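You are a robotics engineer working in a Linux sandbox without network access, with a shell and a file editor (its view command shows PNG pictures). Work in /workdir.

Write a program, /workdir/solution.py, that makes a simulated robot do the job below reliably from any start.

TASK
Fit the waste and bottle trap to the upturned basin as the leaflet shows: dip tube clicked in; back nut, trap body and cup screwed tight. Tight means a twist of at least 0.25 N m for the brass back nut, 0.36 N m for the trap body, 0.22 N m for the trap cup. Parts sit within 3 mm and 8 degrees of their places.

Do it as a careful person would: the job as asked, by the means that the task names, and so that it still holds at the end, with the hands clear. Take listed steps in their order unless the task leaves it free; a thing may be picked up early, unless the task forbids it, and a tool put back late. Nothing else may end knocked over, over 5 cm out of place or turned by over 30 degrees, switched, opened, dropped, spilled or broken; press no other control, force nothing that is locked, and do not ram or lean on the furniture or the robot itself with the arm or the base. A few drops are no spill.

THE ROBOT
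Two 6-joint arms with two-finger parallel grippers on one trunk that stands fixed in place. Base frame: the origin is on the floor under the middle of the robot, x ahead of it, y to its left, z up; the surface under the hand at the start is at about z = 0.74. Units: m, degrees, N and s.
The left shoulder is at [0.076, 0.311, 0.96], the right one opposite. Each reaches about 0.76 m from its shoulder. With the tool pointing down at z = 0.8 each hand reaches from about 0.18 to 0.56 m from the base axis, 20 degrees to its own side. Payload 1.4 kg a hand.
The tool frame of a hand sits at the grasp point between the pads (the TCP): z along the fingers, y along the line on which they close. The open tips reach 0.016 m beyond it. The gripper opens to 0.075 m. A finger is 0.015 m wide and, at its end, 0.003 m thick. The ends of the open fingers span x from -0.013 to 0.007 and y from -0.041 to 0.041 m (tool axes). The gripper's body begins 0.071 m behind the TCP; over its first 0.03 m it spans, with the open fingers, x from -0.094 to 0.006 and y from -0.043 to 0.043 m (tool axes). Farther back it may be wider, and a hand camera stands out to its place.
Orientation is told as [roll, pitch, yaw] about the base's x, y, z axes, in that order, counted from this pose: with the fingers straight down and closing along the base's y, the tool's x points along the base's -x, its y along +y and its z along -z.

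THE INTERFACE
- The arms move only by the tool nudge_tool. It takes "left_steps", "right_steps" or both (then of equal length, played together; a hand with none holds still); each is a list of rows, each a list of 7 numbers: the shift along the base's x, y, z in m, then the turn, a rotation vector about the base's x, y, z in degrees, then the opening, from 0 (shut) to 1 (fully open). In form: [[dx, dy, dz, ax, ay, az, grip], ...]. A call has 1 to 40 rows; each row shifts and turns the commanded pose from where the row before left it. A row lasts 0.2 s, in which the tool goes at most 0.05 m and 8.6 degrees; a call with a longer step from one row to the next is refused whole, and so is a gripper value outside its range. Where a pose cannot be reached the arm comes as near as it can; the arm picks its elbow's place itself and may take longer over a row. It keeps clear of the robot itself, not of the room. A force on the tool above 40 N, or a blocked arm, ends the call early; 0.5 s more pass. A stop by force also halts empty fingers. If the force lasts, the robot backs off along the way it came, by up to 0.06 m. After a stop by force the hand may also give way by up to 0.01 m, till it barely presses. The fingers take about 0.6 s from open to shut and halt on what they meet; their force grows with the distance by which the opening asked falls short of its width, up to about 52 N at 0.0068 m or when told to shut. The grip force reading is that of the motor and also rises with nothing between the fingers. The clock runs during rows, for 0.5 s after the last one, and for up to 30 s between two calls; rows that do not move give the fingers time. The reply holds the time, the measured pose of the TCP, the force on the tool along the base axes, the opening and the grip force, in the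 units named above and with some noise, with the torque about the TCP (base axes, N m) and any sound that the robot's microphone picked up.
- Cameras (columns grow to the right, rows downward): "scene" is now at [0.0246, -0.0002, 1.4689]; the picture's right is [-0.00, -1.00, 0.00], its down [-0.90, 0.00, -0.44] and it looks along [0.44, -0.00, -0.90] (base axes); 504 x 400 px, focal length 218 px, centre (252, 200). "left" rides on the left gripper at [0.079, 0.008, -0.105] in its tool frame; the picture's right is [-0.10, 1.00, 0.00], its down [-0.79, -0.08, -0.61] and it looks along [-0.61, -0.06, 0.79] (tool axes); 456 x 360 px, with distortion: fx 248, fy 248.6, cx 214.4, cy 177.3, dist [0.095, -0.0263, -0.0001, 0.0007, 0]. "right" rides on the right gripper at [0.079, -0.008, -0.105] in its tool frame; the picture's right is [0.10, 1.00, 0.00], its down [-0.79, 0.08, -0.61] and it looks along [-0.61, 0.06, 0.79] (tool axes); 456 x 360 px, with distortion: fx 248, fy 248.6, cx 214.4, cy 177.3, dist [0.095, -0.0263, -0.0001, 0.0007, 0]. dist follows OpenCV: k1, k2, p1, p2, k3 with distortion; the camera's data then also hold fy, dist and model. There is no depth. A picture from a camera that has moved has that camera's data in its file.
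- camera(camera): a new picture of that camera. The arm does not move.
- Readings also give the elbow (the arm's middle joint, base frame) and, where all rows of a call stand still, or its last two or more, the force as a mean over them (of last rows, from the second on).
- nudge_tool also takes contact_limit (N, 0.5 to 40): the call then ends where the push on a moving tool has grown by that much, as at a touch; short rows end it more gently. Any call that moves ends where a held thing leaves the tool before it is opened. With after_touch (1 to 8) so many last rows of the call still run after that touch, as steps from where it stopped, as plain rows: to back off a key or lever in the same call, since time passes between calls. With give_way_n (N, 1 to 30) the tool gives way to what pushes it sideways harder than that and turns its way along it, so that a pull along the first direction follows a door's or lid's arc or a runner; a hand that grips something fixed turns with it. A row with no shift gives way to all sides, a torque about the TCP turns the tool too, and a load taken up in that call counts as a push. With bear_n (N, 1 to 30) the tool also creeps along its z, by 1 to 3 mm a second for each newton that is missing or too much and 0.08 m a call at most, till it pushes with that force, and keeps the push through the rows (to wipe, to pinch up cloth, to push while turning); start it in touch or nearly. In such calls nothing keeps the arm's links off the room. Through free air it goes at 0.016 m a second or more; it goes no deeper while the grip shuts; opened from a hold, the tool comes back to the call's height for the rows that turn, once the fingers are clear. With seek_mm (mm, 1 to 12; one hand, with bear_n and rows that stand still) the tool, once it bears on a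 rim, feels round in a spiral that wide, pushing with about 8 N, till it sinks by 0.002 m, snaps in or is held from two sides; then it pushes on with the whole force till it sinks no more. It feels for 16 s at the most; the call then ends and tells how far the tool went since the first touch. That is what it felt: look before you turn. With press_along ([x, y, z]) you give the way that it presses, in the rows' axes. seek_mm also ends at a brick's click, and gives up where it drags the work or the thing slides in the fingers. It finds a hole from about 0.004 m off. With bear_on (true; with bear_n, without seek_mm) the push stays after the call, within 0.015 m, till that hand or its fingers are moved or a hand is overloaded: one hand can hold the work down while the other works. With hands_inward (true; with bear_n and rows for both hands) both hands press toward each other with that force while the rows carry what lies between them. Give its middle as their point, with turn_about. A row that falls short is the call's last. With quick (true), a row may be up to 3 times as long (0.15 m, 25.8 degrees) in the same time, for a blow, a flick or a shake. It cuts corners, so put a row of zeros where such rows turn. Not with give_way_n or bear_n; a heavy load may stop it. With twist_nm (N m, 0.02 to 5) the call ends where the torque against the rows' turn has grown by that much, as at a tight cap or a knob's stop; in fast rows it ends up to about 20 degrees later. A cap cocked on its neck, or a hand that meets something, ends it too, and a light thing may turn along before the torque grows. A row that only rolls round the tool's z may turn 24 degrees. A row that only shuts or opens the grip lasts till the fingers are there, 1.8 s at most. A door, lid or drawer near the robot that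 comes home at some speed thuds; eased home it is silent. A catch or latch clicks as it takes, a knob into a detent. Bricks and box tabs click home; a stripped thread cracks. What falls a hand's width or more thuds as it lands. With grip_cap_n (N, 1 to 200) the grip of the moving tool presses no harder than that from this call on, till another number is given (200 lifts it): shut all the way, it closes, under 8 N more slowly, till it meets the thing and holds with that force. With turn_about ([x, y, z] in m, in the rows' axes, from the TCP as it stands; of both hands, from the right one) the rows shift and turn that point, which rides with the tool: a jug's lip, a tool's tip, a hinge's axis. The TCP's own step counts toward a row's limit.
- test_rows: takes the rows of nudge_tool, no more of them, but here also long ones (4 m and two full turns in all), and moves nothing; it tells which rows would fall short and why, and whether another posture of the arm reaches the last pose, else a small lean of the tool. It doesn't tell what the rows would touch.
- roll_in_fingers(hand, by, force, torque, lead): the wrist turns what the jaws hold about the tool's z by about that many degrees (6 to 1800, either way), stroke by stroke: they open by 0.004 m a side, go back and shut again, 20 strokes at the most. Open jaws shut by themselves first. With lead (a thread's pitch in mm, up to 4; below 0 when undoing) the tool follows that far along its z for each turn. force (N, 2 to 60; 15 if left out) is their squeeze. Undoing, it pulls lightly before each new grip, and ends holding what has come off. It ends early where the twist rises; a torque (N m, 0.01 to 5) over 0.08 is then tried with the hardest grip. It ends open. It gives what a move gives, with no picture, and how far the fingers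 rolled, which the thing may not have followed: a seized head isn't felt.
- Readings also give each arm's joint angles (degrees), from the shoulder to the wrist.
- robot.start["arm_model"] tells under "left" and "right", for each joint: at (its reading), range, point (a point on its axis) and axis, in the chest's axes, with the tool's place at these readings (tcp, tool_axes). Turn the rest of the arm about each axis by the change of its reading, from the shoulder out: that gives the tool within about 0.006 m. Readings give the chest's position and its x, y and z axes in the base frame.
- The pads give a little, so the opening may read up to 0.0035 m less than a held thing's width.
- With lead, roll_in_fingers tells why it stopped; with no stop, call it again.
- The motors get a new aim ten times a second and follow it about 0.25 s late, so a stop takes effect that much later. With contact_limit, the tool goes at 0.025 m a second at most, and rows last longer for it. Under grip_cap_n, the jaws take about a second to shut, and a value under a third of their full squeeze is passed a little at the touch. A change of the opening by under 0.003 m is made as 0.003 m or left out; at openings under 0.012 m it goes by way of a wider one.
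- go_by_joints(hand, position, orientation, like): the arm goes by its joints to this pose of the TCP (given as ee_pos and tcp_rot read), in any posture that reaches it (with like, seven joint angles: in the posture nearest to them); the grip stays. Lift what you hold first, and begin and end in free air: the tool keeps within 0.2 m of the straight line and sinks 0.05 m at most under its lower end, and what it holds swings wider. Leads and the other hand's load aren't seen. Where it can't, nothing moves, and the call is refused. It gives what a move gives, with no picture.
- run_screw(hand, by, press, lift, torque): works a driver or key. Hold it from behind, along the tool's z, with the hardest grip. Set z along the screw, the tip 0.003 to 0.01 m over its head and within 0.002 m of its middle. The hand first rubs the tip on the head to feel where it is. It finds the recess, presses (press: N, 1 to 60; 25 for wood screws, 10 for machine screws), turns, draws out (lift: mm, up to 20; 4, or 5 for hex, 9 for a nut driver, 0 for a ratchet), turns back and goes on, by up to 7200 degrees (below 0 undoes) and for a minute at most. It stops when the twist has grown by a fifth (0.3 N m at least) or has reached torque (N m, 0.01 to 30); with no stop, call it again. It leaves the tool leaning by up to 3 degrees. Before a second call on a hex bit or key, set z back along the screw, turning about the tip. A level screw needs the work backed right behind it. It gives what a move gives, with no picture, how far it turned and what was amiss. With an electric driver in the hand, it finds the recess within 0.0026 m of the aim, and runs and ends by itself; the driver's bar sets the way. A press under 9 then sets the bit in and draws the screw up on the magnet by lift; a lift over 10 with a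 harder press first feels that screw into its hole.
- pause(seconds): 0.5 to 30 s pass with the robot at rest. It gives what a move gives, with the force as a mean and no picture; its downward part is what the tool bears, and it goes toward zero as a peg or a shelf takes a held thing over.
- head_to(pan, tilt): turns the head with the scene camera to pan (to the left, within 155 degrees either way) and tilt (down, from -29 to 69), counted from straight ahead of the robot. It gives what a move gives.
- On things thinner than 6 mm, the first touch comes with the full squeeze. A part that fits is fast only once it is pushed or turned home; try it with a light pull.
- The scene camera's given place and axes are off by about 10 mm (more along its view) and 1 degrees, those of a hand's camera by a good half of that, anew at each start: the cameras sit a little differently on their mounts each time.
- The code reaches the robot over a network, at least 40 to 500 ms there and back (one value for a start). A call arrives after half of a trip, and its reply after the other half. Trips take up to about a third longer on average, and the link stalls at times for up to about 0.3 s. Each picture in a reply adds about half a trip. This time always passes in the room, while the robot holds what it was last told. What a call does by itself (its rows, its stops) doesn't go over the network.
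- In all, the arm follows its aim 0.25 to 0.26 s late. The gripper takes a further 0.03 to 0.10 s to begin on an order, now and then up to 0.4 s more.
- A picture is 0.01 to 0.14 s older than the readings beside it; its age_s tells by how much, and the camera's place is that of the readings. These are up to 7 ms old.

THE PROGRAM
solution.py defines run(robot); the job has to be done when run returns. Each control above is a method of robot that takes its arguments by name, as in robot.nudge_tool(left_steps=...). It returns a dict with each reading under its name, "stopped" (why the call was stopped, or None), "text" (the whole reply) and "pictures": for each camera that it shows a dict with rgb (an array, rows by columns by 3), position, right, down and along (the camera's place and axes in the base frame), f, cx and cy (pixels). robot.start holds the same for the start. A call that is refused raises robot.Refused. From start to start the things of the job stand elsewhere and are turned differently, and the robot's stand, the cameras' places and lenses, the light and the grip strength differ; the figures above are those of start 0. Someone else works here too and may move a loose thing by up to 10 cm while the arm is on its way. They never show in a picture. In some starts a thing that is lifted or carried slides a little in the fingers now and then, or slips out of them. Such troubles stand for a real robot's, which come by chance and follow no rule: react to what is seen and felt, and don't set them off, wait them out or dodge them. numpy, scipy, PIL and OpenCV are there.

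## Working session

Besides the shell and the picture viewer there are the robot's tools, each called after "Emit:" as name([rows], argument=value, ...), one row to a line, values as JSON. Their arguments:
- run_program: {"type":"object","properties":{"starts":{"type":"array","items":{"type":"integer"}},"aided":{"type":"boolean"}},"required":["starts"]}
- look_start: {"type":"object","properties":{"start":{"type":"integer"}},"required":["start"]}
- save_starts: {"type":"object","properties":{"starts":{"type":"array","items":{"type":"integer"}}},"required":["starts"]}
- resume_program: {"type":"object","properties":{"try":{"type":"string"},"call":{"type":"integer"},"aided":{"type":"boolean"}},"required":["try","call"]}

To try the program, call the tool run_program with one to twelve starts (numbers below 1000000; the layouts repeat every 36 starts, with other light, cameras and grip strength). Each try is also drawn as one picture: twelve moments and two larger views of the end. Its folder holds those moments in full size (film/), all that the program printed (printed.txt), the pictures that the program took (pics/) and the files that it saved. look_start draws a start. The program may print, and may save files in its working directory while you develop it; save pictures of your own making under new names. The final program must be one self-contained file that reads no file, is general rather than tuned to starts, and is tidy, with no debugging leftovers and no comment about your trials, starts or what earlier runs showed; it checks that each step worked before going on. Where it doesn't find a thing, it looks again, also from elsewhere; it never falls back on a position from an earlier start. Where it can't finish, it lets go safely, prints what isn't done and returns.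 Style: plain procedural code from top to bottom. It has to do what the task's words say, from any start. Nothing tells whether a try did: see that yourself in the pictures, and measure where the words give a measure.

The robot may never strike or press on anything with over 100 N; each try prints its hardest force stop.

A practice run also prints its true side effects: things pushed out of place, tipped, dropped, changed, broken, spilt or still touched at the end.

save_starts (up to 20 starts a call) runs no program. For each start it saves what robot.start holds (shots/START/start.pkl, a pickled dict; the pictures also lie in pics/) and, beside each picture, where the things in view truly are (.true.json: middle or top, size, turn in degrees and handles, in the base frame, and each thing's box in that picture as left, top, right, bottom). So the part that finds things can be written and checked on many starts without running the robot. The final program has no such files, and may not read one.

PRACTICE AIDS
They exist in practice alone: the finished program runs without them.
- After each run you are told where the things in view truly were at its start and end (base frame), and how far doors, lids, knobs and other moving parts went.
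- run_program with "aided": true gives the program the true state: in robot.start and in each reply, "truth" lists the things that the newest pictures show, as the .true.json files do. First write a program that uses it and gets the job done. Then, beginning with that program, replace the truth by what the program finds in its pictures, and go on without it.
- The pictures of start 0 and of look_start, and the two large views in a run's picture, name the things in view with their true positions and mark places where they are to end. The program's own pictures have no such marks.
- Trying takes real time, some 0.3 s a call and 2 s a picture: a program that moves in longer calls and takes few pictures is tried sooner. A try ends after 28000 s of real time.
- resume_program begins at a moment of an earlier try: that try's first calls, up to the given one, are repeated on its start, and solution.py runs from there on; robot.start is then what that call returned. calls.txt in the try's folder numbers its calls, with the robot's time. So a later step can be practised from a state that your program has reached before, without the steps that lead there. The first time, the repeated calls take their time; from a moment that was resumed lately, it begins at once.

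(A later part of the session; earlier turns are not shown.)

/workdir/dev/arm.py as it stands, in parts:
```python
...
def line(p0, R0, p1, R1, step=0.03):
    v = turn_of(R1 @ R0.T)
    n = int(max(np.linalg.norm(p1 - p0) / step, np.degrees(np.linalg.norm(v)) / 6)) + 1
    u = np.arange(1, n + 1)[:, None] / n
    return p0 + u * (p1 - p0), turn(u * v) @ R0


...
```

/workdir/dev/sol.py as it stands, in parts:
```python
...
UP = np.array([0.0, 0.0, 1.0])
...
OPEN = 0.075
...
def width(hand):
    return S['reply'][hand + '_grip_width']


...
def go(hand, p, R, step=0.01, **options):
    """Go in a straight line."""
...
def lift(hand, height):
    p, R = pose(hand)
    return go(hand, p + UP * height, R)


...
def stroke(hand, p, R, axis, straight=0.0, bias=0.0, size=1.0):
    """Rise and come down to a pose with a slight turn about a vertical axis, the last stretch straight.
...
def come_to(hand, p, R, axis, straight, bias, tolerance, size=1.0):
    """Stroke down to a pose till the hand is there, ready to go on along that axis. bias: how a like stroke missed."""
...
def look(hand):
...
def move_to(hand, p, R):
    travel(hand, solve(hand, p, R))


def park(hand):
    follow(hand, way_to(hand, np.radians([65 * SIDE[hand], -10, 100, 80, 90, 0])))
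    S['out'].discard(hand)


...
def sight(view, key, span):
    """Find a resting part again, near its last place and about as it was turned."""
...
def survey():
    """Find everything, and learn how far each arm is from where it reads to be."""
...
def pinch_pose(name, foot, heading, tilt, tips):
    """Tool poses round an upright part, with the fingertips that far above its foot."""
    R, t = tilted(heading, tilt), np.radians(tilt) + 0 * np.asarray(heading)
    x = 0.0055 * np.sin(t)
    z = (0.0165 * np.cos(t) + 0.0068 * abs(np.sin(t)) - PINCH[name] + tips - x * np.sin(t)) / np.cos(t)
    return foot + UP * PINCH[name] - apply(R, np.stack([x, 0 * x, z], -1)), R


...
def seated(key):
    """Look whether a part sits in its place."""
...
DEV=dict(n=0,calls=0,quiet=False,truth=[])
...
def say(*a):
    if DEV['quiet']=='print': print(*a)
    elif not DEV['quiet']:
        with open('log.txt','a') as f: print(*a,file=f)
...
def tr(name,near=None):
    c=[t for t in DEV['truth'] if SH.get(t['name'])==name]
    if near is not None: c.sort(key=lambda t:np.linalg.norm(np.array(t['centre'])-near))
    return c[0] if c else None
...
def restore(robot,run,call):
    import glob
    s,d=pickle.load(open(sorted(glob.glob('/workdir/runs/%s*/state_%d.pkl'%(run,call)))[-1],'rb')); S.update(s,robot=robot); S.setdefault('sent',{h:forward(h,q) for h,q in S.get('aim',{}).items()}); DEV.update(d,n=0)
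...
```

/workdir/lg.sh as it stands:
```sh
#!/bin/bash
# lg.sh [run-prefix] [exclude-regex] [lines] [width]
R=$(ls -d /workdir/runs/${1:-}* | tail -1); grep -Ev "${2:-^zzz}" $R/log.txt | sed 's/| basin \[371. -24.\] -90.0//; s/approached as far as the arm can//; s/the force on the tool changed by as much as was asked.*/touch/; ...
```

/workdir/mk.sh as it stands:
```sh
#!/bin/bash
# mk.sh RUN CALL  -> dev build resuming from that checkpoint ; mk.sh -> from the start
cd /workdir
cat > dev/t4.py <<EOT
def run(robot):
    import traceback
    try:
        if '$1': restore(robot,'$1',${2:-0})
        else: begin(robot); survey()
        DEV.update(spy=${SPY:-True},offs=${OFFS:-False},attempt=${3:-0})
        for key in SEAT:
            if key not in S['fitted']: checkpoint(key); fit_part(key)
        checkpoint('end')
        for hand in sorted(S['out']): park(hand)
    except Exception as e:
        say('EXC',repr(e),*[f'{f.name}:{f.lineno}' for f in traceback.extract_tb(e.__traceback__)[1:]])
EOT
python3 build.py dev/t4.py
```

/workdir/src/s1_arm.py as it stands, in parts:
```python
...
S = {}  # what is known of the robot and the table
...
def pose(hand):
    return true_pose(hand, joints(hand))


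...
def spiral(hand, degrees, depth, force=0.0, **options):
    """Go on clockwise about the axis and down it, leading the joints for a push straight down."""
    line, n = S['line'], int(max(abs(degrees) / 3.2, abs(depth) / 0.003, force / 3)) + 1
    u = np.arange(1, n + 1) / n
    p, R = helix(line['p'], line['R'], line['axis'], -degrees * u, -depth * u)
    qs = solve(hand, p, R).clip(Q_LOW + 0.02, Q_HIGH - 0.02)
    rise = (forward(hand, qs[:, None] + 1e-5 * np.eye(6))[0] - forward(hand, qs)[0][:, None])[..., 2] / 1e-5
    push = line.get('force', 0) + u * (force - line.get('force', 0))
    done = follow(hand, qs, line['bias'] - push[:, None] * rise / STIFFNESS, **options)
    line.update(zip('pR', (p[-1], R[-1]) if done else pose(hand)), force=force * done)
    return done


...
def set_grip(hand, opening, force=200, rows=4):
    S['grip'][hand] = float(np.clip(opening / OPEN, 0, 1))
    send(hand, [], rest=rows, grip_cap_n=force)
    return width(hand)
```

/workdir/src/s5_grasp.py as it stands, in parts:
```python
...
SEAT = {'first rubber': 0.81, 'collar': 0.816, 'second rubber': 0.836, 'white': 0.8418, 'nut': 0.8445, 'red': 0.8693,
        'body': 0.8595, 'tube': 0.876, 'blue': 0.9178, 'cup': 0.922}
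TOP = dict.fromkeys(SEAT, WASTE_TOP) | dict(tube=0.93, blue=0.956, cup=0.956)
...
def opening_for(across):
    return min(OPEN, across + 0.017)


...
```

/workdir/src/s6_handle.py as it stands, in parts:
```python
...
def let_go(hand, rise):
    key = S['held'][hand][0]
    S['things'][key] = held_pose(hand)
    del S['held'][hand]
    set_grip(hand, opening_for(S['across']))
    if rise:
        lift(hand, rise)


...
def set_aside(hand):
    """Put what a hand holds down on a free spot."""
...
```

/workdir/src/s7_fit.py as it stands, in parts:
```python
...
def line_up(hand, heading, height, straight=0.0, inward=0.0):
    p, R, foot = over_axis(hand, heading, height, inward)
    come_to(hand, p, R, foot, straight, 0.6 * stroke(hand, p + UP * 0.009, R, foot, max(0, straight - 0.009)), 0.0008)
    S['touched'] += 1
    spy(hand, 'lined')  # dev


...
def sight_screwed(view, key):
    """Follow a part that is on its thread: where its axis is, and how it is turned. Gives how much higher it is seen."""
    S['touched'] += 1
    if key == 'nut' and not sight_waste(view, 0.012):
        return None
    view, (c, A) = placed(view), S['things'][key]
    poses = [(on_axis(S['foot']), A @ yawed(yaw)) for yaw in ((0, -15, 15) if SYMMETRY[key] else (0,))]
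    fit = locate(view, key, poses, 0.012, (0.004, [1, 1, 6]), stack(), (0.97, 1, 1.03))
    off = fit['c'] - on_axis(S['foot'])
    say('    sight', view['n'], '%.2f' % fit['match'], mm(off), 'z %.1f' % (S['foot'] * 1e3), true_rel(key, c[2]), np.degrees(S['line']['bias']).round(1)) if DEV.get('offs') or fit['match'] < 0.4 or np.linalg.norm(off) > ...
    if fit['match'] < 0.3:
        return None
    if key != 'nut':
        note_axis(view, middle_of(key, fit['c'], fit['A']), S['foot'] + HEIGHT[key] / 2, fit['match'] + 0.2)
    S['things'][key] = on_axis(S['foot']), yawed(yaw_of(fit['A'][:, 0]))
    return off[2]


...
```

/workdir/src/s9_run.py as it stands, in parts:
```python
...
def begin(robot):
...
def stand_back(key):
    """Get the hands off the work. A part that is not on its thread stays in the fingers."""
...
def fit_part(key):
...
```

```bash
cd /workdir && ./lg.sh '' 'mount|waste [0-9]|  seen |nothing' 80 150
```

```text
== blue call 502 t1669
 plan blue left cost 3/1 tilt 30 hd -75
    off [-0.7 3.2 -1.8]
  held 3 0.64 [-2.8 -0.1 2.6] tip 2.5 w 36.4 
    viewpoint [-20.0 -30.0 24.0] hidden 0.00 slant 50
  held 4 0.62 [-0.0 0.0 -0.1] tip 0.3 w 36.4 
  stack 4 0.49 [1.7 -0.4 2.3] lean 0.1
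    off [1.5 1.1 -0.4]
    off [0.4 0.5 0.9]
    off [0.5 1.1 -0.7]
    spy 5 lined {-3 1 968 t2 y-38} foot 964.4
    lowered, held up 0.2 w 58.3
  held 6 0.42 [3.7 1.2 -1.7] tip 1.0 w 58.3 
  stack 6 0.52 [-1.2 0.8 0.4] lean 0.4
    spy 7 lined {0 -2 939 t5 y-38} foot 935.6
    spy 8 blue 2.2 {0 0 926 t5 y-49} foot 922.2
  held 9 0.81 [-2.4 0.3 4.6] tip 1.2 w 58.3 
  stack 10 0.53 [-1.8 0.8 1.6] lean 0.4
 seated blue 10 True 0.89 [-1.7 -0.1 0.1] lean 1.4 {0 -1 920 t0 y-49} 
== cup call 532 t1762
 plan cup right cost 0/0 tilt 20 hd -2
  held 13 0.76 [-1.4 -0.2 -1.0] tip 0.3 w 59.0 
    viewpoint [-20.0 60.0 24.0] hidden 0.04 slant 39
  held 14 0.65 [0.1 -0.1 -0.1] tip 0.4 w 59.0 
  stack 14 0.66 [-3.8 1.1 0.9] lean 0.0
    off [-2.1 -1.0 -0.9]
    spy 15 lined {4 3 956 t2 y-89} foot 933.7
    spy 16 on 4.0 {4 0 955 t1 y-100} foot 932.8
    spy 17 turned {0 0 954 t0 y-165} foot 930.2
  held 18 0.71 [-0.1 0.6 0.1] tip 1.5 w 59.4 
    pulled up 1.0
 screwing cup 0.2 right tilt 20 from 100 to -19
    sight 19 0.70 [-2.0 -4.0 1.5] z 929.5 {0 0 954 t0 y-165} [-0.1 -0.1  0.1 -0.4 -0.1  0.5]
    sight 20 0.67 [0.8 -0.9 1.5] z 929.5 {0 0 954 t0 y-165} [-0.  -0.1  0.   0.1 -0.2  0.3]
    sight 21 0.71 [0.4 -1.7 1.1] z 928.7 {0 0 953 t0 y75} [-0.1  0.   0.2  0.  -0.1  0.4]
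    off [-0.3 -1.9 -1.2]
    sight 22 0.69 [0.1 -1.0 0.7] z 927.9 {0 0 952 t0 y-45} [ 0.  -0.   0.1 -0.  -0.2  0.4]
    sight 23 0.72 [0.5 -0.7 0.4] z 927.1 {0 0 951 t0 y-165} [-0.   0.1  0.1 -0.  -0.1  0.4]
    sight 24 0.70 [0.1 -0.8 0.1] z 926.3 {0 0 950 t0 y75} [-0.   0.2 -0.   0.  -0.1  0.3]
    off [1.5 -1.1 -0.8]
    sight 25 0.71 [0.4 -0.5 0.1] z 925.5 {0 0 949 t0 y-45} [-0.   0.1 -0.   0.1 -0.2  0.3]
    sight 26 0.71 [-0.0 -0.2 0.1] z 924.7 {0 0 948 t0 y-165} [ 0.1 -0.1  0.2 -0.2 -0.1  0.6]
    sight 27 0.69 [0.1 -0.3 -0.5] z 923.9 {0 0 947 t0 y76} [ 0.1  0.1  0.2 -0.1 -0.2  0.5]
    sight 28 0.70 [0.1 0.7 -0.3] z 923.1 {0 0 946 t0 y-44} [ 0.1 -0.1  0.4 -0.2 -0.2  0.6]
   !! c613 stopped in row 26 (right hand): twist
    twist free 0.11 0.23 0.51
  tight after 1033 z 922.4 free 0.09 0.10 0.10 0.11 0.08 0.11 0.13 0.12
 seated cup 29 True 0.76 [-0.7 0.4 -1.0] lean 0.3 {0 0 945 t0 y-117} 
== end call 620 t2100
621 2108.8 s nudge_tool
```

```bash
cd /workdir && cat build.py && python3 - <<'EOF'
import sys; sys.path.insert(0,'dev'); from ed import *
sub('s5_grasp.py',"'cup': 0.922}","'cup': 0.921}")
sub('s7_fit.py',"max(0, straight - 0.009)), 0.0008)\n    S['touched'] += 1\n","max(0, straight - 0.009)), 0.0008)\n")
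sub('s1_arm.py',"    line.update(zip('pR', (p[-1], R[-1]) if done else pose(hand)), force=force * done)\n","    line.update(zip('pR', (p[-1], R[-1]) if done else pose(hand)), force=force * done)\n    S['touched'] += 1\n")
sub('s7_fit.py','''Gives how much higher it is seen."""
    S['touched'] += 1
''','''Gives how much higher it is seen."""
''')
sub('s6_handle.py',"    set_grip(hand, opening_for(S['across']))\n    if rise:","    set_grip(hand, opening_for(S['across']))\n    S['touched'] += 1\n    if rise:")
s=open('src/s9_run.py').read()
s+='''

def clear_hands(key):
    """Let go of whatever is still held, and take the arms away."""
    for step in (lambda: stand_back(key), lambda: [set_aside(hand) for hand in list(S['held'])]):
        try:
            step()
        except RuntimeError as trouble:
            print(f'While letting go: {trouble}.')
    for hand in sorted(S['out']):
        park(hand)


def run(robot):
    begin(robot)
    try:
        survey()
        for key in SEAT:
            fit_part(key)
        print('All parts are fitted; the nut, the trap body and the cup are tight.')
    except (RuntimeError, robot.Refused) as trouble:
        left = [key for key in SEAT if key not in S['fitted']]
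        print(f'Stopped: {trouble}. Not fitted: {", ".join(left)}.')
        clear_hands(left[0])
    for hand in sorted(S['out']):
        park(hand)
'''
open('src/s9_run.py','w').write(s)
EOF
./mk.sh && python3 -c "import solution; print('ok')"; cp -r src src_bak9; nproc; df -h /workdir | tail -1; du -sh runs
```

```text
import sys,glob,re
def text(final,tail=None):
    fs=sorted(glob.glob('/workdir/src/s[0-9]*.py')); t='\n\n'.join(open(f).read() for f in fs)
    if final: return ''.join(l for l in t.splitlines(True) if not l.rstrip().endswith('# dev'))
    return t+'\n\n'+open('/workdir/src/devtools.py').read()+('\n\n'+open(tail).read() if tail else '')
if __name__=='__main__':
    a=sys.argv[1:]
    open('/workdir/solution.py','w').write(text(a==['final'],a[0] if a and a!=['final'] else None))
    open('/workdir/dev/sol.py','w').write(text(False))
ok
2
/dev/vda        252G  3.8G   78G   5% /
2.3G	runs
```

Emit:
run_program(starts=[28,7,1,3,5,6], aided=true)

```text
start 28: the program ran to its end; ended at 1888 s after 625 calls; force stops 0; side effects: none; picture: runs/063_start28/film.png
truly, at the start (base frame, m): upturned steel basin middle [0.43, -0.01, 0.806], turned -90.0 degrees; thick rubber washer middle [0.347, 0.392, 0.757], turned -108.0 degrees; grey overflow collar middle [0.392, -0.398, 0.75], turned -89.0 degrees; thick rubber washer middle [0.291, 0.221, 0.757], turned -108.0 degrees; white plastic washer middle [0.319, 0.307, 0.755], turned -108.0 degrees; small red washer middle [0.391, 0.231, 0.755], turned -108.0 degrees; blue sealing ring middle [0.422, 0.326, 0.756], turned -108.0 degrees; brass back nut middle [0.274, -0.408, 0.745], turned 150.0 degrees; trap body middle [0.318, -0.265, 0.766], turned -102.0 degrees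; grey dip tube middle [0.493, -0.267, 0.756], turned 79.0 degrees; trap cup middle [0.537, -0.399, 0.764], turned -171.0 degrees; washer board middle [0.363, 0.292, 0.747], turned -108.0 degrees
truly, at the end (base frame, m): upturned steel basin middle [0.422, -0.006, 0.806], turned -121.0 degrees; thick rubber washer middle [0.421, -0.006, 0.839], turned 122.0 degrees; grey overflow collar middle [0.427, -0.016, 0.826], turned -53.0 degrees; white plastic washer middle [0.421, -0.006, 0.843], turned 137.0 degrees; blue sealing ring middle [0.422, -0.007, 0.92], turned 156.0 degrees; brass back nut middle [0.422, -0.006, 0.85], turned -147.0 degrees; trap body middle [0.41, -0.015, 0.895], turned -142.0 degrees; grey dip tube middle [0.422, -0.006, 0.916], turned -142.0 degrees; trap cup middle [0.422, -0.006, 0.945], turned -111.0 degrees; blue taped plastic pipe middle [0.368, -0.615, 0.792], turned -90.0 degrees; red taped copper pipe middle [0.368, -0.665, 0.792], turned -90.0 degrees; long copper pipe middle [0.432, -0.615, 0.804], turned -90.0 degrees; long plastic pipe middle [0.432, -0.665, 0.804], turned -90.0 degrees; grey blanking plug middle [0.368, -0.715, 0.769], turned -90.0 degrees; washer board middle [0.363, 0.292, 0.747], turned -108.0 degrees; pipe stand middle [0.4, -0.69, 0.753], turned -90.0 degrees

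start 7: the program ran to its end; ended at 2149 s after 692 calls; force stops 0; side effects: none; picture: runs/063_start7/film.png
truly, at the start (base frame, m): upturned steel basin middle [0.438, -0.062, 0.806], turned 1.0 degrees; thick rubber washer middle [0.349, 0.32, 0.757], turned -97.0 degrees; grey overflow collar middle [0.404, -0.545, 0.75], turned -115.0 degrees; thick rubber washer middle [0.327, 0.142, 0.757], turned -97.0 degrees; white plastic washer middle [0.338, 0.231, 0.755], turned -97.0 degrees; small red washer middle [0.423, 0.17, 0.755], turned -97.0 degrees; blue sealing ring middle [0.436, 0.269, 0.756], turned -97.0 degrees; brass back nut middle [0.588, -0.265, 0.745], turned -30.0 degrees; trap body middle [0.527, -0.482, 0.766], turned 70.0 degrees; grey dip tube middle [0.451, -0.281, 0.756], turned -55.0 degrees; trap cup middle [0.507, -0.376, 0.764], turned -61.0 degrees; washer board middle [0.384, 0.225, 0.747], turned -97.0 degrees; thread tape spool middle [0.4, 0.72, 0.748], turned -90.0 degrees
truly, at the end (base frame, m): upturned steel basin middle [0.435, -0.061, 0.806], turned -1.0 degrees; thick rubber washer middle [0.435, -0.061, 0.839], turned 146.0 degrees; grey overflow collar middle [0.444, -0.067, 0.826], turned -30.0 degrees; thick rubber washer middle [0.435, -0.062, 0.813], turned -133.0 degrees; white plastic washer middle [0.434, -0.062, 0.843], turned -96.0 degrees; blue sealing ring middle [0.435, -0.061, 0.92], turned -124.0 degrees; brass back nut middle [0.435, -0.061, 0.85], turned 3.0 degrees; trap body middle [0.448, -0.057, 0.895], turned 17.0 degrees; grey dip tube middle [0.435, -0.061, 0.916], turned -70.0 degrees; trap cup middle [0.435, -0.061, 0.945], turned -9.0 degrees; blue taped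 plastic pipe middle [0.418, -0.665, 0.792], turned -90.0 degrees; red taped copper pipe middle [0.418, -0.715, 0.792], turned -90.0 degrees; thread tape spool middle [0.4, 0.72, 0.748], turned -90.0 degrees; long copper pipe middle [0.482, -0.665, 0.804], turned -90.0 degrees

start 1: the program ran to its end; ended at 3024 s after 895 calls; force stops 0; side effects: none; picture: runs/063_start1/film.png
truly, at the start (base frame, m): upturned steel basin middle [0.516, 0.041, 0.806], turned -91.0 degrees; thick rubber washer middle [0.553, 0.432, 0.757], turned -83.0 degrees; grey overflow collar middle [0.357, -0.256, 0.75], turned 54.0 degrees; thick rubber washer middle [0.575, 0.253, 0.757], turned -83.0 degrees; white plastic washer middle [0.564, 0.342, 0.755], turned -83.0 degrees; small red washer middle [0.662, 0.304, 0.755], turned -83.0 degrees; blue sealing ring middle [0.649, 0.403, 0.756], turned -83.0 degrees; brass back nut middle [0.645, -0.15, 0.745], turned 26.0 degrees; trap body middle [0.413, -0.399, 0.766], turned -173.0 degrees; grey dip tube middle [0.536, -0.318, 0.756], turned 127.0 degrees; trap cup middle [0.505, -0.152, 0.764], turned -9.0 degrees; blue taped plastic pipe middle [0.468, -0.565, 0.792], turned -90.0 degrees; red taped copper pipe middle [0.468, -0.615, 0.792], turned -90.0 degrees; long copper pipe middle [0.532, -0.565, 0.804], turned -90.0 degrees; long plastic pipe middle [0.532, -0.615, 0.804], turned -90.0 degrees; grey blanking plug middle [0.468, -0.665, 0.769], turned -90.0 degrees
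truly, at the end (base frame, m): upturned steel basin middle [0.515, 0.042, 0.806], turned -92.0 degrees; grey overflow collar middle [0.519, 0.053, 0.826], turned 73.0 degrees; blue sealing ring middle [0.516, 0.042, 0.92], turned -108.0 degrees; brass back nut middle [0.515, 0.042, 0.85], turned 70.0 degrees; trap body middle [0.526, 0.032, 0.895], turned -42.0 degrees; trap cup middle [0.515, 0.042, 0.945], turned 23.0 degrees; blue taped plastic pipe middle [0.468, -0.565, 0.792], turned -90.0 degrees; red taped copper pipe middle [0.468, -0.615, 0.792], turned -90.0 degrees; grey blanking plug middle [0.468, -0.665, 0.769], turned -90.0 degrees

start 3: the program ran to its end; ended at 2759 s after 950 calls; force stops 1, the hardest at 40 N; side effects: none; picture: runs/063_start3/film.png
truly, at the start (base frame, m): upturned steel basin middle [0.44, -0.029, 0.806], turned -102.0 degrees; thick rubber washer middle [0.389, 0.359, 0.757], turned -64.0 degrees; grey overflow collar middle [0.508, -0.369, 0.75], turned -42.0 degrees; thick rubber washer middle [0.468, 0.197, 0.757], turned -64.0 degrees; white plastic washer middle [0.428, 0.278, 0.755], turned -64.0 degrees; small red washer middle [0.533, 0.274, 0.755], turned -64.0 degrees; blue sealing ring middle [0.489, 0.364, 0.756], turned -64.0 degrees; brass back nut middle [0.521, -0.499, 0.745], turned -131.0 degrees; trap body middle [0.328, -0.253, 0.766], turned -166.0 degrees; grey dip tube middle [0.419, -0.498, 0.756], turned -102.0 degrees; trap cup middle [0.728, -0.346, 0.764], turned -81.0 degrees; washer board middle [0.47, 0.298, 0.747], turned -64.0 degrees; thread tape spool middle [0.4, 0.77, 0.748], turned -90.0 degrees; blue taped plastic pipe middle [0.418, -0.615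, 0.792], turned -90.0 degrees
truly, at the end (base frame, m): upturned steel basin middle [0.437, -0.03, 0.806], turned -103.0 degrees; grey overflow collar middle [0.448, -0.03, 0.826], turned -4.0 degrees; small red washer middle [0.457, -0.026, 0.865], turned -22.0 degrees; brass back nut middle [0.437, -0.03, 0.85], turned -50.0 degrees; trap body middle [0.328, -0.253, 0.766], turned -166.0 degrees; grey dip tube middle [0.419, -0.498, 0.756], turned -102.0 degrees; trap cup middle [0.728, -0.346, 0.764], turned -81.0 degrees; long copper pipe middle [0.482, -0.615, 0.804], turned -90.0 degrees; blue taped plastic pipe middle [0.418, -0.615, 0.792], turned -90.0 degrees; long plastic pipe middle [0.482, -0.665, 0.804], turned -90.0 degrees; red taped plastic pipe middle [0.482, -0.715, 0.786], turned -90.0 degrees; pipe stand middle [0.45, -0.69, 0.753], turned -90.0 degrees; pipe set leaflet middle [0.739, -0.67, 0.873], turned -90.0 degrees
truly, parts that move: brown mailer right inner wall turns from 90 (shut) to 0 (open) degrees: 0 at the start, 0 to 0 on the way, 0 at the end

start 5: the program ran to its end; ended at 717 s after 279 calls; force stops 0; side effects: none; picture: runs/063_start5/film.png
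truly, at the start (base frame, m): upturned steel basin middle [0.53, 0.04, 0.806], turned -90.0 degrees; thick rubber washer middle [0.436, 0.466, 0.757], turned -82.0 degrees; grey overflow collar middle [0.341, 0.056, 0.75], turned -117.0 degrees; thick rubber washer middle [0.462, 0.288, 0.757], turned -82.0 degrees; white plastic washer middle [0.449, 0.377, 0.755], turned -82.0 degrees; small red washer middle [0.547, 0.34, 0.755], turned -82.0 degrees; blue sealing ring middle [0.533, 0.439, 0.756], turned -82.0 degrees; brass back nut middle [0.576, -0.366, 0.745], turned 90.0 degrees; trap body middle [0.46, -0.196, 0.766], turned -91.0 degrees; grey dip tube middle [0.372, -0.435, 0.756], turned -100.0 degrees; trap cup middle [0.465, -0.287, 0.764], turned 129.0 degrees; washer board middle [0.494, 0.383, 0.747], turned -82.0 degrees
truly, at the end (base frame, m): upturned steel basin middle [0.53, 0.04, 0.806], turned -90.0 degrees; thick rubber washer middle [0.531, 0.04, 0.839], turned 164.0 degrees; grey overflow collar middle [0.53, 0.029, 0.826], turned -90.0 degrees; thick rubber washer middle [0.53, 0.04, 0.813], turned -52.0 degrees; white plastic washer middle [0.53, 0.039, 0.843], turned 180.0 degrees; brass back nut middle [0.348, -0.04, 0.745], turned 129.0 degrees; trap body middle [0.46, -0.196, 0.766], turned -91.0 degrees; grey dip tube middle [0.372, -0.435, 0.756], turned -100.0 degrees; trap cup middle [0.465, -0.287, 0.764], turned 129.0 degrees; blue taped plastic pipe middle [0.468, -0.565, 0.792], turned -90.0 degrees; red taped copper pipe middle [0.468, -0.615, 0.792], turned -90.0 degrees

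start 6: the program ran to its end; ended at 904 s after 355 calls; force stops 0; side effects: none; picture: runs/063_start6/film.png
truly, at the start (base frame, m): upturned steel basin middle [0.48, 0.14, 0.806], turned -90.0 degrees; thick rubber washer middle [0.38, 0.56, 0.757], turned -95.0 degrees; grey overflow collar middle [0.351, -0.111, 0.75], turned 96.0 degrees; thick rubber washer middle [0.365, 0.381, 0.757], turned -95.0 degrees; white plastic washer middle [0.373, 0.47, 0.755], turned -95.0 degrees; blue sealing ring middle [0.469, 0.512, 0.756], turned -95.0 degrees; brass back nut middle [0.285, -0.263, 0.745], turned -91.0 degrees; trap body middle [0.613, -0.094, 0.766], turned -144.0 degrees; grey dip tube middle [0.421, -0.046, 0.756], turned -7.0 degrees; trap cup middle [0.462, -0.157, 0.764], turned 136.0 degrees; blue taped plastic pipe middle [0.418, -0.465, 0.792], turned -90.0 degrees; red taped copper pipe middle [0.418, -0.515, 0.792], turned -90.0 degrees; long copper pipe middle [0.482, -0.465, 0.804], turned -90.0 degrees; long plastic pipe middle [0.482, -0.515, 0.804], turned -90.0 degrees; grey blanking plug middle [0.418, -0.565, 0.769], turned -90.0 degrees; pipe stand middle [0.45, -0.54, 0.753], turned -90.0 degrees
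truly, at the end (base frame, m): upturned steel basin middle [0.463, 0.15, 0.806], turned -91.0 degrees; grey overflow collar middle [0.457, 0.161, 0.826], turned 119.0 degrees; white plastic washer middle [0.463, 0.15, 0.843], turned -178.0 degrees; small red washer middle [0.46, 0.413, 0.755], turned -95.0 degrees; blue sealing ring middle [0.468, 0.513, 0.756], turned -95.0 degrees; brass back nut middle [0.463, 0.15, 0.859], turned -108.0 degrees; trap body middle [0.613, -0.094, 0.766], turned -144.0 degrees; grey dip tube middle [0.421, -0.046, 0.756], turned -7.0 degrees; trap cup middle [0.462, -0.157, 0.764], turned 136.0 degrees; grey blanking plug middle [0.418, -0.565, 0.769], turned -90.0 degrees; red taped copper pipe middle [0.418, -0.515, 0.792], turned -90.0 degrees; blue taped plastic pipe middle [0.418, -0.465, 0.792], turned -90.0 degrees; pipe stand middle [0.45, -0.54, 0.753], turned -90.0 degrees; red taped plastic pipe middle [0.482, -0.565, 0.786], turned -90.0 degrees; long plastic pipe middle [0.482, -0.515, 0.804], turned -90.0 degrees; long copper pipe middle [0.482, -0.465, 0.804], turned -90.0 degrees
```

```bash
cd /workdir && cat > sm.sh <<'EOF'
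#!/bin/bash
# sm.sh N : one summary per last N runs
for R in $(ls -d /workdir/runs/* | tail -${1:-1}); do echo "$(basename $R): $(grep -E '^==|TROUBLE|^EXC|seated.*False' $R/log.txt | grep -v '== retry' | sed -E 's/== (first |second )?([a-z]+) call ([0-9]+) t.*/\2@\3/; s/ TROUBLE (the )?(.*)/<\2>/; s/ seated.*False.*/<unseated>/' | uniq -c | sed -E 's/^ +1 //; s/^ +([0-9]+) /\1x/' | tr '\n' ' ' | cut -c1-${2:-520})"; done
EOF
chmod +x sm.sh; ./sm.sh 6
```

```text
063_start1: rubber@31 collar@56 rubber@81 <second rubber does not go down> white@115 nut@139 red@349 body@391 <fingers missed the body> tube@568 4x<tube does not go down> blue@664 5x<blue slipped out of the fingers> cup@777 end@894 
063_start28: rubber@31 collar@54 rubber@78 white@103 <unseated> nut@127 red@259 <red has slid in the fingers> body@313 tube@446 blue@505 cup@532 end@624 
063_start3: rubber@31 collar@56 rubber@83 white@110 <unseated> nut@135 <fingers keep missing the nut> <unseated> red@330 6x<unseated> 4x<red is no longer under the hand> 3x<red does not stay where it is seen> <red slipped out of the fingers> 3x<unseated> <red is no longer under the hand> <red slipped out of the fingers> 3x<unseated> <red was not found> EXC RuntimeError('the red was not found') fit_part:2036 try_part:2019 take:1582 reach_over:1507 find_again:1623 
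063_start5: rubber@32 2x<first rubber does not go down> collar@79 rubber@101 white@123 <unseated> nut@147 <nut has slid in the fingers> 11x<fingers missed the nut> EXC RuntimeError('the nut could not be fitted') fit_part:2045 
063_start6: rubber@31 collar@60 rubber@90 white@117 <unseated> nut@144 4x<fingers missed the nut> <nut did not catch its thread> <nut slipped out of the fingers> <nut was not found> EXC RuntimeError('the nut was not found') fit_part:2036 try_part:2019 take:1582 reach_over:1507 find_again:1623 
063_start7: rubber@31 collar@57 rubber@80 white@105 nut@127 red@254 body@294 tube@421 blue@462 6x<blue slipped out of the fingers> cup@588 end@691 
```

```bash
cd /workdir && X='mount|waste [0-9]|  seen |lowered| plan |held .*tip [0-4]\.|down|^basin|^board|viewpoint|stack |seated.*True|spy.*(on|turned) |== [a-z ]* call'; ./lg.sh 063_start28 "$X" 50 140 | head -42; echo; grep -A22 '== blue call' runs/063_start7/log.txt | cut -c1-140
```

```text
    spy 19 lined {-4 -1 882 t3 y-48} foot 879.0
    spy 27 lined {9 2 883 t1 y12} foot 875.5
    spy 35 lined {-4 1 882 t3 y-179} foot 879.5
    spy 43 lined {0 1 880 t0 y-158} foot 879.4
 seated white 46 False 0.60 [-2.7 -1.4 2.9] lean 1.5 {0 -1 843 t0 y172} (np.float32(0.004750967), np.float32(0.07600117))
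    spy 52 lined {-3 1 880 t0 y-90} foot 876.3
    pulled up 3.1
 screwing nut 0.0 right tilt 15 from 103 to -16
  bad width 0.058
  bad width 0.058
  bad width 0.058
    sight 67 0.61 [0.7 -2.2 2.1] z 848.4 {0 0 854 t0 y75} [-0.  -0.3 -0.2  0.2 -0.2  0.1]
    sight 69 0.60 [0.8 -2.4 2.1] z 846.8 {0 0 852 t0 y-165} [-0.  -0.2 -0.1  0.1 -0.2  0.1]
  bad width 0.058
    sight 70 0.61 [0.7 -2.3 2.0] z 846.8 {0 0 852 t0 y-165} [-0.  -0.2 -0.3  0.2 -0.1  0.2]
    sight 71 0.65 [0.8 -2.4 2.2] z 846.0 {0 0 851 t0 y75} [ 0.  -0.1 -0.2  0.1 -0.   0.2]
  bad width 0.058
  bad width 0.058
    twist free 0.12 0.89
  tight after 1433 z 845.1 free 0.13 0.11 0.12 0.11 0.11 0.12 0.12 0.12 0.15 0.11 0.11 1.01
 TROUBLE the red has slid in the fingers
   way score -0.008
  held 84 0.54 [-2.5 0.2 -1.6] tip 6.3 w 23.4 
    spy 86 lined {2 0 880 t6 y159} foot 880.4
    spy 87 red {3 0 872 t5 y159} foot 870.0
    spy 101 lined {8 12 906 t1 y50} foot 874.1
    pulled up 1.8
 screwing body 2.7 right tilt 25 from 99 to -10
    sight 105 0.62 [0.6 -2.7 2.1] z 868.0 {12 -7 903 t0 y-26} [-0.  -0.3  0.1 -0.5 -0.1  0.1]
    sight 106 0.57 [1.1 -2.6 2.9] z 868.0 {12 -7 903 t0 y-26} [ 0.1 -0.2  0.2 -0.2  0.1  0.1]
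    sight 107 0.63 [0.7 -2.8 3.2] z 867.3 {-11 -10 902 t0 y-136} [ 0.1 -0.3  0.2 -0.3  0.   0.1]
    sight 108 0.62 [0.9 -3.4 3.2] z 866.5 {-6 13 902 t0 y114} [ 0.1  0.  -0.2  0.1  0.   0.1]
    sight 109 0.60 [0.9 -3.6 2.9] z 865.8 {14 1 901 t0 y4} [ 0.  -0.2  0.1 -0.1  0.1  0.2]
    sight 110 0.51 [0.9 -2.6 2.7] z 865.1 {-4 -14 900 t0 y-105} [ 0.1 -0.3  0.2 -0.2 -0.   0.2]
    sight 111 0.60 [0.9 -3.4 3.0] z 864.3 {-12 8 900 t0 y145} [ 0.  -0.1  0.  -0.1 -0.   0.1]
    sight 112 0.60 [0.5 -3.1 2.5] z 863.6 {11 8 899 t0 y35} [ 0.1 -0.1  0.1 -0.1  0.1  0.2]
    sight 113 0.55 [0.8 -2.2 3.4] z 862.9 {4 -14 898 t0 y-75} [ 0.1 -0.2  0.2 -0.2  0.   0.1]
    sight 114 0.57 [1.0 -3.8 2.9] z 862.2 {-14 1 897 t0 y176} [ 0.1 -0.1  0.1 -0.1  0.   0. ]
    sight 115 0.59 [0.8 -3.1 2.8] z 861.4 {6 13 897 t0 y66} [ 0.  -0.1  0.  -0.1 -0.1  0. ]
    sight 116 0.57 [1.0 -3.2 2.9] z 860.7 {10 -10 896 t0 y-44} [ 0.  -0.1 -0.  -0.  -0.   0.1]
   !! c438 stopped in row 31 (right hand): twist
    twist free 0.15 0.23 0.46 0.62

== blue call 462 t1462
 plan blue left cost 5/1 tilt 35 hd 75
  seen 116 blue 0.76 1.00 raw z 751.8 lean 0.3 [430.9 267.6 753.7] {off -5 -1 -0 y-97/69}
  seen 117 blue 0.77 1.00 raw z 753.4 lean 0.2 [431.0 268.5 754.0] {off -5 -1 -0 y-97/69}
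  held 118 0.21 [11.4 0.7 8.7] tip 28.1 w 36.4 unseen
 TROUBLE the blue slipped out of the fingers
== retry blue call 473 t1502
 find again blue
board [375.8 218.3 740.0] 83 0.06
  seen 120 blue 0.80 1.00 raw z 751.1 lean 2.7 [426.2 272.2 754.0] {off -7 2 -0 y-97/0}
 plan blue left cost 11/7 tilt 35 hd 84
  seen 121 blue 0.68 1.00 raw z 752.7 lean 0.7 [427.2 269.4 753.9] {off -6 -1 -0 y-97/79}
  seen 122 blue 0.78 1.00 raw z 753.6 lean 0.4 [427.2 269.7 754.0] {off -6 -0 -0 y-97/79}
  held 123 0.60 [12.2 15.9 7.9] tip 29.1 w 36.8 (np.float32(-0.14939356), np.float32(-0.01768303))
 TROUBLE the blue slipped out of the fingers
== retry blue call 488 t1539
 find again blue
board [375.8 218.3 740.0] 83 0.07
  seen 125 blue 0.83 1.00 raw z 751.4 lean 2.3 [420.8 273.1 754.0] {off -7 3 -0 y-96/0}
 plan blue left cost 10/6 tilt 35 hd -26
  seen 126 blue 0.71 1.00 raw z 752.8 lean 0.5 [424.4 273.2 753.9] {off -4 3 -0 y-96/-29}
  seen 127 blue 0.66 1.00 raw z 753.3 lean 0.4 [423.8 273.4 753.8] {off -4 3 -0 y-96/-29}
  held 128 0.13 [17.6 -12.6 5.3] tip 16.5 w 37.6 unseen
```

```bash
cd /workdir
grep -A60 '== blue call' runs/063_start1/log.txt | grep -E 'plan|held|OFF|!!' | cut -c1-120 | head -14;  grep -A75 '== blue call' runs/063_start7/log.txt | grep -E 'plan|held|OFF|!!' | cut -c1-120 | tail -11; python3 dev/show.py 063_start7 4 1.6 100 117r 118r 122r 123r 127r 128r 132r 133r
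```

```text
 plan blue left cost 8/4 tilt 35 hd -1
  held 156 0.49 [18.3 -15.8 6.5] tip 32.1 w 37.8 (np.float32(0.0019416809), np.float32(0.006729603))
 plan blue left cost 7/3 tilt 35 hd -1
  held 161 0.17 [-3.5 -14.8 -7.1] tip 23.0 w 36.6 unseen
 plan blue left cost 9/2 tilt 40 hd -2
  held 166 0.11 [15.4 -12.3 11.8] tip 3.7 w 36.6 unseen
 plan blue left cost 12/8 tilt 35 hd 18
  held 171 0.07 [14.4 18.7 7.9] tip 29.3 w 39.3 unseen
 plan blue left cost 8/4 tilt 35 hd -1
  held 176 0.09 [18.4 6.2 1.7] tip 28.6 w 36.6 unseen
 plan blue left cost 8/4 tilt 35 hd -2
  held 181 0.48 [-2.4 -0.4 2.1] tip 1.5 w 36.3 
  held 182 0.68 [-0.1 0.1 -0.5] tip 0.7 w 36.3 
    lowered, held up -0.3 w 58.5
  held 138 0.64 [19.7 -16.0 8.5] tip 31.9 w 36.8 (np.float32(-0.0069396496), np.float32(0.0010886192))
 plan blue left cost 4/0 tilt 35 hd 4
  held 143 0.41 [12.8 14.8 8.2] tip 29.2 w 37.6 (np.float32(-0.00046515465), np.float32(-0.006673336))
 plan blue left cost 4/0 tilt 35 hd -7
  held 148 0.62 [-3.3 0.6 3.5] tip 1.8 w 36.8 
  held 149 0.74 [-0.4 -0.1 -0.1] tip 0.7 w 36.8 
    lowered, held up -0.3 w 58.8
  held 151 0.58 [2.9 -0.8 0.7] tip 1.7 w 58.4 
  held 154 0.78 [-0.7 0.0 -2.1] tip 4.1 w 58.4 
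 plan cup right cost 1/0 tilt 25 hd -0
  held 158 0.76 [-1.3 -0.0 -1.8] tip 0.6 w 59.2 
```

View /workdir/dev/z.png

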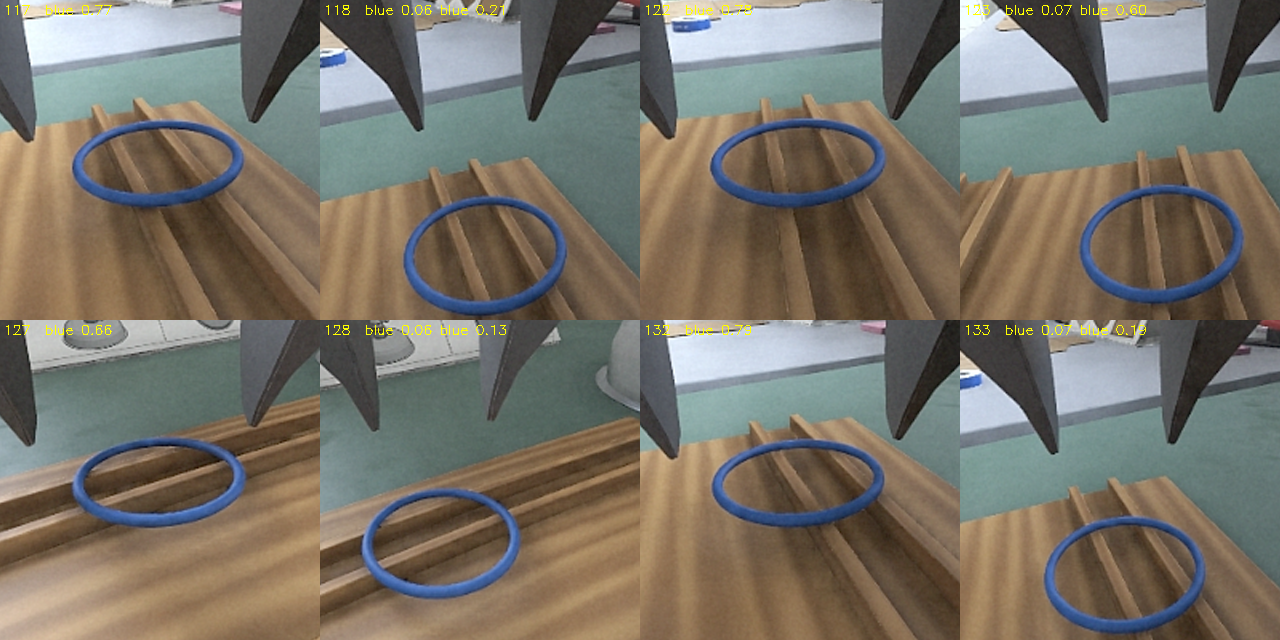

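```bash
cd /workdir && cat > dev/t5.py <<'EOF'
def run(robot):
    import traceback
    try:
        restore(robot,'063_start7',462); DEV.update(spy=True)
        key='blue'; hand='left'
        for tilt,hd,tips,sq,step in [(35,70,-.005,.038,.007),(35,70,-.005,.038,.002),(35,70,-.005,.033,.007),(35,70,-.007,.038,.007),(20,70,-.005,.038,.007),(35,90,-.005,.038,.007),(35,70,-.005,.030,.007),(35,70,-.003,.033,.007)]:
            DEV['quiet']=True
            S['grip'][hand]=1.0
            c=S['things'][key][0]; p,R=pinch_pose(key,c,hd,tilt,tips)
            move_to(hand,p+UP*0.045,R); sight(look(hand),key,0.03)
            c=S['things'][key][0]; p,R=pinch_pose(key,c,hd,tilt,tips)
            b=stroke(hand,p+UP*0.015,R,p); sight(look(hand),key,0.01)
            c=S['things'][key][0]; p,R=pinch_pose(key,c,hd,tilt,tips)
            come_to(hand,p,R,p,0.009,0.6*b,0.001)
            DEV['quiet']=False
            out=[]
            def snap():
                v=look(hand); t=tr('blue'); out.append('%d:%s t%d h%.0f w%.1f f%.1f'%(v['n'],(np.array(t['centre'])*1e3).round().astype(int),t['tilt'],(pose(hand)[0][2]-p[2])*1e3,width(hand)*1e3,S['reply'][hand+'_grip_force']))
            snap(); set_grip(hand,sq,15,6); snap()
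            go(hand,p+UP*0.012,R,step=step); snap()
            go(hand,p+UP*0.05,R,step=0.007); snap()
            say(tilt,hd,tips,sq,step,*out)
            if tr('blue')['centre'][2]>0.77: go(hand,p+UP*0.004,R)
            set_grip(hand,OPEN); lift(hand,0.04)
    except Exception as e:
        say('EXC',repr(e),*[f'{f.name}:{f.lineno}' for f in traceback.extract_tb(e.__traceback__)[1:]])
EOF
python3 build.py dev/t5.py
```

```text
(no output)
```

Emit:
resume_program(try="063_start7", call=462, aided=true)

```text
start 7: the program ran to its end; ended at 1731 s after 127 calls; force stops 0; side effects: none; picture: runs/064_start7/film.png
truly, at the start (base frame, m): upturned steel basin middle [0.438, -0.062, 0.806], turned 1.0 degrees; thick rubber washer middle [0.349, 0.32, 0.757], turned -97.0 degrees; grey overflow collar middle [0.404, -0.545, 0.75], turned -115.0 degrees; thick rubber washer middle [0.327, 0.142, 0.757], turned -97.0 degrees; white plastic washer middle [0.338, 0.231, 0.755], turned -97.0 degrees; small red washer middle [0.423, 0.17, 0.755], turned -97.0 degrees; blue sealing ring middle [0.436, 0.269, 0.756], turned -97.0 degrees; brass back nut middle [0.588, -0.265, 0.745], turned -30.0 degrees; trap body middle [0.527, -0.482, 0.766], turned 70.0 degrees; grey dip tube middle [0.451, -0.281, 0.756], turned -55.0 degrees; trap cup middle [0.507, -0.376, 0.764], turned -61.0 degrees; washer board middle [0.384, 0.225, 0.747], turned -97.0 degrees; thread tape spool middle [0.4, 0.72, 0.748], turned -90.0 degrees
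truly, at the end (base frame, m): upturned steel basin middle [0.435, -0.061, 0.806], turned -1.0 degrees; grey overflow collar middle [0.445, -0.066, 0.826], turned -30.0 degrees; blue sealing ring middle [0.426, 0.269, 0.756], turned -93.0 degrees; brass back nut middle [0.435, -0.061, 0.85], turned 3.0 degrees; trap body middle [0.448, -0.057, 0.895], turned 19.0 degrees; grey dip tube middle [0.435, -0.061, 0.916], turned -69.0 degrees; trap cup middle [0.507, -0.376, 0.764], turned -61.0 degrees; washer board middle [0.377, 0.232, 0.747], turned -100.0 degrees; trap leaflet middle [0.789, 0.106, 0.873], turned -95.0 degrees; blue taped plastic pipe middle [0.418, -0.665, 0.792], turned -90.0 degrees; red taped copper pipe middle [0.418, -0.715, 0.792], turned -90.0 degrees; long copper pipe middle [0.482, -0.665, 0.804], turned -90.0 degrees
```

```bash
cd /workdir; ./lg.sh '' 'zzz' 20 230
```

```text
35 70 -0.005 0.038 0.007 3:[436 269 756] t0 h2 w75.2 f0.1 4:[437 268 756] t0 h1 w36.8 f1.2 5:[435 269 756] t0 h15 w36.4 f0.1 6:[435 269 756] t0 h52 w36.4 f0.1
35 70 -0.005 0.038 0.002 9:[435 269 756] t0 h0 w74.4 f0.1 10:[436 269 756] t0 h-1 w36.8 f1.2 11:[433 269 756] t0 h13 w36.8 f0.0 12:[433 269 756] t0 h53 w36.8 f0.1
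35 70 -0.005 0.033 0.007 15:[433 269 756] t0 h0 w74.4 f0.1 16:[436 270 756] t0 h-0 w33.2 f1.6 17:[433 270 770] t1 h15 w33.2 f1.4 18:[432 270 805] t1 h51 w33.2 f0.9
35 70 -0.007 0.038 0.007 21:[433 270 756] t0 h-1 w74.4 f0.1 22:[433 269 756] t0 h-1 w36.4 f0.6 23:[431 269 763] t1 h16 w36.4 f0.8 24:[431 269 756] t0 h52 w39.2 f0.0
20 70 -0.005 0.038 0.007 27:[431 269 756] t0 h-0 w75.2 f0.0 28:[432 269 756] t0 h-1 w37.6 f0.8 29:[430 270 756] t0 h15 w37.6 f0.0 30:[430 270 756] t0 h52 w37.6 f0.1
35 90 -0.005 0.038 0.007 33:[430 270 756] t0 h-0 w74.8 f0.1 34:[430 270 756] t0 h-3 w36.4 f1.5 35:[428 269 756] t1 h13 w36.0 f0.0 36:[428 269 756] t0 h52 w39.2 f0.1
35 70 -0.005 0.03 0.007 39:[428 269 756] t0 h1 w75.2 f0.1 40:[431 269 759] t5 h1 w29.2 f4.9 41:[427 269 772] t4 h16 w28.8 f3.8 42:[425 270 810] t4 h53 w28.8 f3.9
35 70 -0.003 0.033 0.007 45:[427 269 756] t0 h1 w74.8 f0.1 46:[429 268 756] t0 h-1 w31.6 f1.8 47:[428 269 770] t0 h15 w31.6 f1.8 48:[425 269 808] t0 h52 w31.6 f2.3
589 1731.1 s nudge_tool
```

```bash
cd /workdir && python3 - <<'EOF'
s=open('dev/t5.py').read()
a=s.index("        for tilt,hd"); b=s.index("\n",a)
s=s[:a]+"        for tilt,hd,tips,sq,rel in [(35,70,-.005,.033,.036),(35,70,-.005,.033,.037),(35,70,-.005,.033,.038),(20,70,-.005,.033,.040),(35,70,-.003,.033,.037),(35,70,-.005,.034,.043)]:"+s[b:]
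a=s.index("            snap(); set_grip"); b=s.index("            if tr('blue')")
s=s[:a]+"""            set_grip(hand,sq,15,6)
            go(hand,p+UP*0.05,R,step=0.007); snap()
            set_grip(hand,rel,15); snap()
            for k in range(2): go(hand,p+UP*0.15+[0,-0.03,0],R,step=0.04); go(hand,p+UP*0.05,R,step=0.04)
            snap()
            say(tilt,hd,tips,sq,rel,*out)
"""+s[b:]
open('dev/t5.py','w').write(s)
EOF
python3 build.py dev/t5.py
```

```text
(no output)
```

Emit:
resume_program(try="063_start7", call=462, aided=true)

```text
start 7: the program ran to its end; ended at 1736 s after 117 calls; force stops 0; side effects: none; picture: runs/065_start7/film.png
truly, at the start (base frame, m): upturned steel basin middle [0.438, -0.062, 0.806], turned 1.0 degrees; thick rubber washer middle [0.349, 0.32, 0.757], turned -97.0 degrees; grey overflow collar middle [0.404, -0.545, 0.75], turned -115.0 degrees; thick rubber washer middle [0.327, 0.142, 0.757], turned -97.0 degrees; white plastic washer middle [0.338, 0.231, 0.755], turned -97.0 degrees; small red washer middle [0.423, 0.17, 0.755], turned -97.0 degrees; blue sealing ring middle [0.436, 0.269, 0.756], turned -97.0 degrees; brass back nut middle [0.588, -0.265, 0.745], turned -30.0 degrees; trap body middle [0.527, -0.482, 0.766], turned 70.0 degrees; grey dip tube middle [0.451, -0.281, 0.756], turned -55.0 degrees; trap cup middle [0.507, -0.376, 0.764], turned -61.0 degrees; washer board middle [0.384, 0.225, 0.747], turned -97.0 degrees; thread tape spool middle [0.4, 0.72, 0.748], turned -90.0 degrees
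truly, at the end (base frame, m): upturned steel basin middle [0.435, -0.061, 0.806], turned -1.0 degrees; grey overflow collar middle [0.445, -0.066, 0.826], turned -30.0 degrees; blue sealing ring middle [0.487, 0.268, 0.751], turned -94.0 degrees; brass back nut middle [0.435, -0.061, 0.85], turned 3.0 degrees; trap body middle [0.448, -0.057, 0.895], turned 19.0 degrees; grey dip tube middle [0.435, -0.061, 0.916], turned -69.0 degrees; trap cup middle [0.507, -0.376, 0.764], turned -61.0 degrees; washer board middle [0.398, 0.223, 0.747], turned -100.0 degrees; trap leaflet middle [0.789, 0.106, 0.873], turned -95.0 degrees; blue taped plastic pipe middle [0.418, -0.665, 0.792], turned -90.0 degrees; red taped copper pipe middle [0.418, -0.715, 0.792], turned -90.0 degrees; long copper pipe middle [0.482, -0.665, 0.804], turned -90.0 degrees
```

```bash
cd /workdir; ./lg.sh '' 'zzz' 20 230
```

```text
35 70 -0.005 0.033 0.036 3:[439 268 756] t0 h53 w31.2 f0.0 4:[439 268 756] t0 h53 w36.4 f0.2 5:[439 268 756] t0 h47 w36.4 f0.0
35 70 -0.005 0.033 0.037 8:[462 276 754] t166 h53 w34.0 f0.1 9:[462 276 754] t166 h54 w36.8 f0.1 10:[462 276 754] t166 h49 w36.8 f0.1
35 70 -0.005 0.033 0.038 13:[463 275 753] t166 h53 w33.2 f0.2 14:[463 275 753] t166 h54 w38.4 f0.1 15:[463 275 753] t166 h49 w38.4 f0.0
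20 70 -0.005 0.033 0.04 18:[468 274 752] t166 h54 w34.4 f0.1 19:[468 274 752] t166 h55 w40.4 f0.0 20:[468 274 752] t166 h48 w40.4 f0.0
35 70 -0.003 0.033 0.037 23:[473 273 751] t166 h52 w33.2 f0.1 24:[473 273 751] t166 h52 w37.2 f0.0 25:[473 273 751] t166 h51 w37.2 f0.1
35 70 -0.005 0.034 0.043 28:[487 268 751] t166 h51 w33.2 f0.1 29:[487 268 751] t166 h52 w43.2 f0.1 30:[487 268 751] t166 h49 w43.2 f0.1
579 1736.0 s nudge_tool
```

```bash
cd /workdir && python3 dev/show.py 064_start7 4 2.4 66 3r 4r 10r 16r 17r 22r 23r 28r 34r 40r 46r 47r
```

```text
(no output)
```

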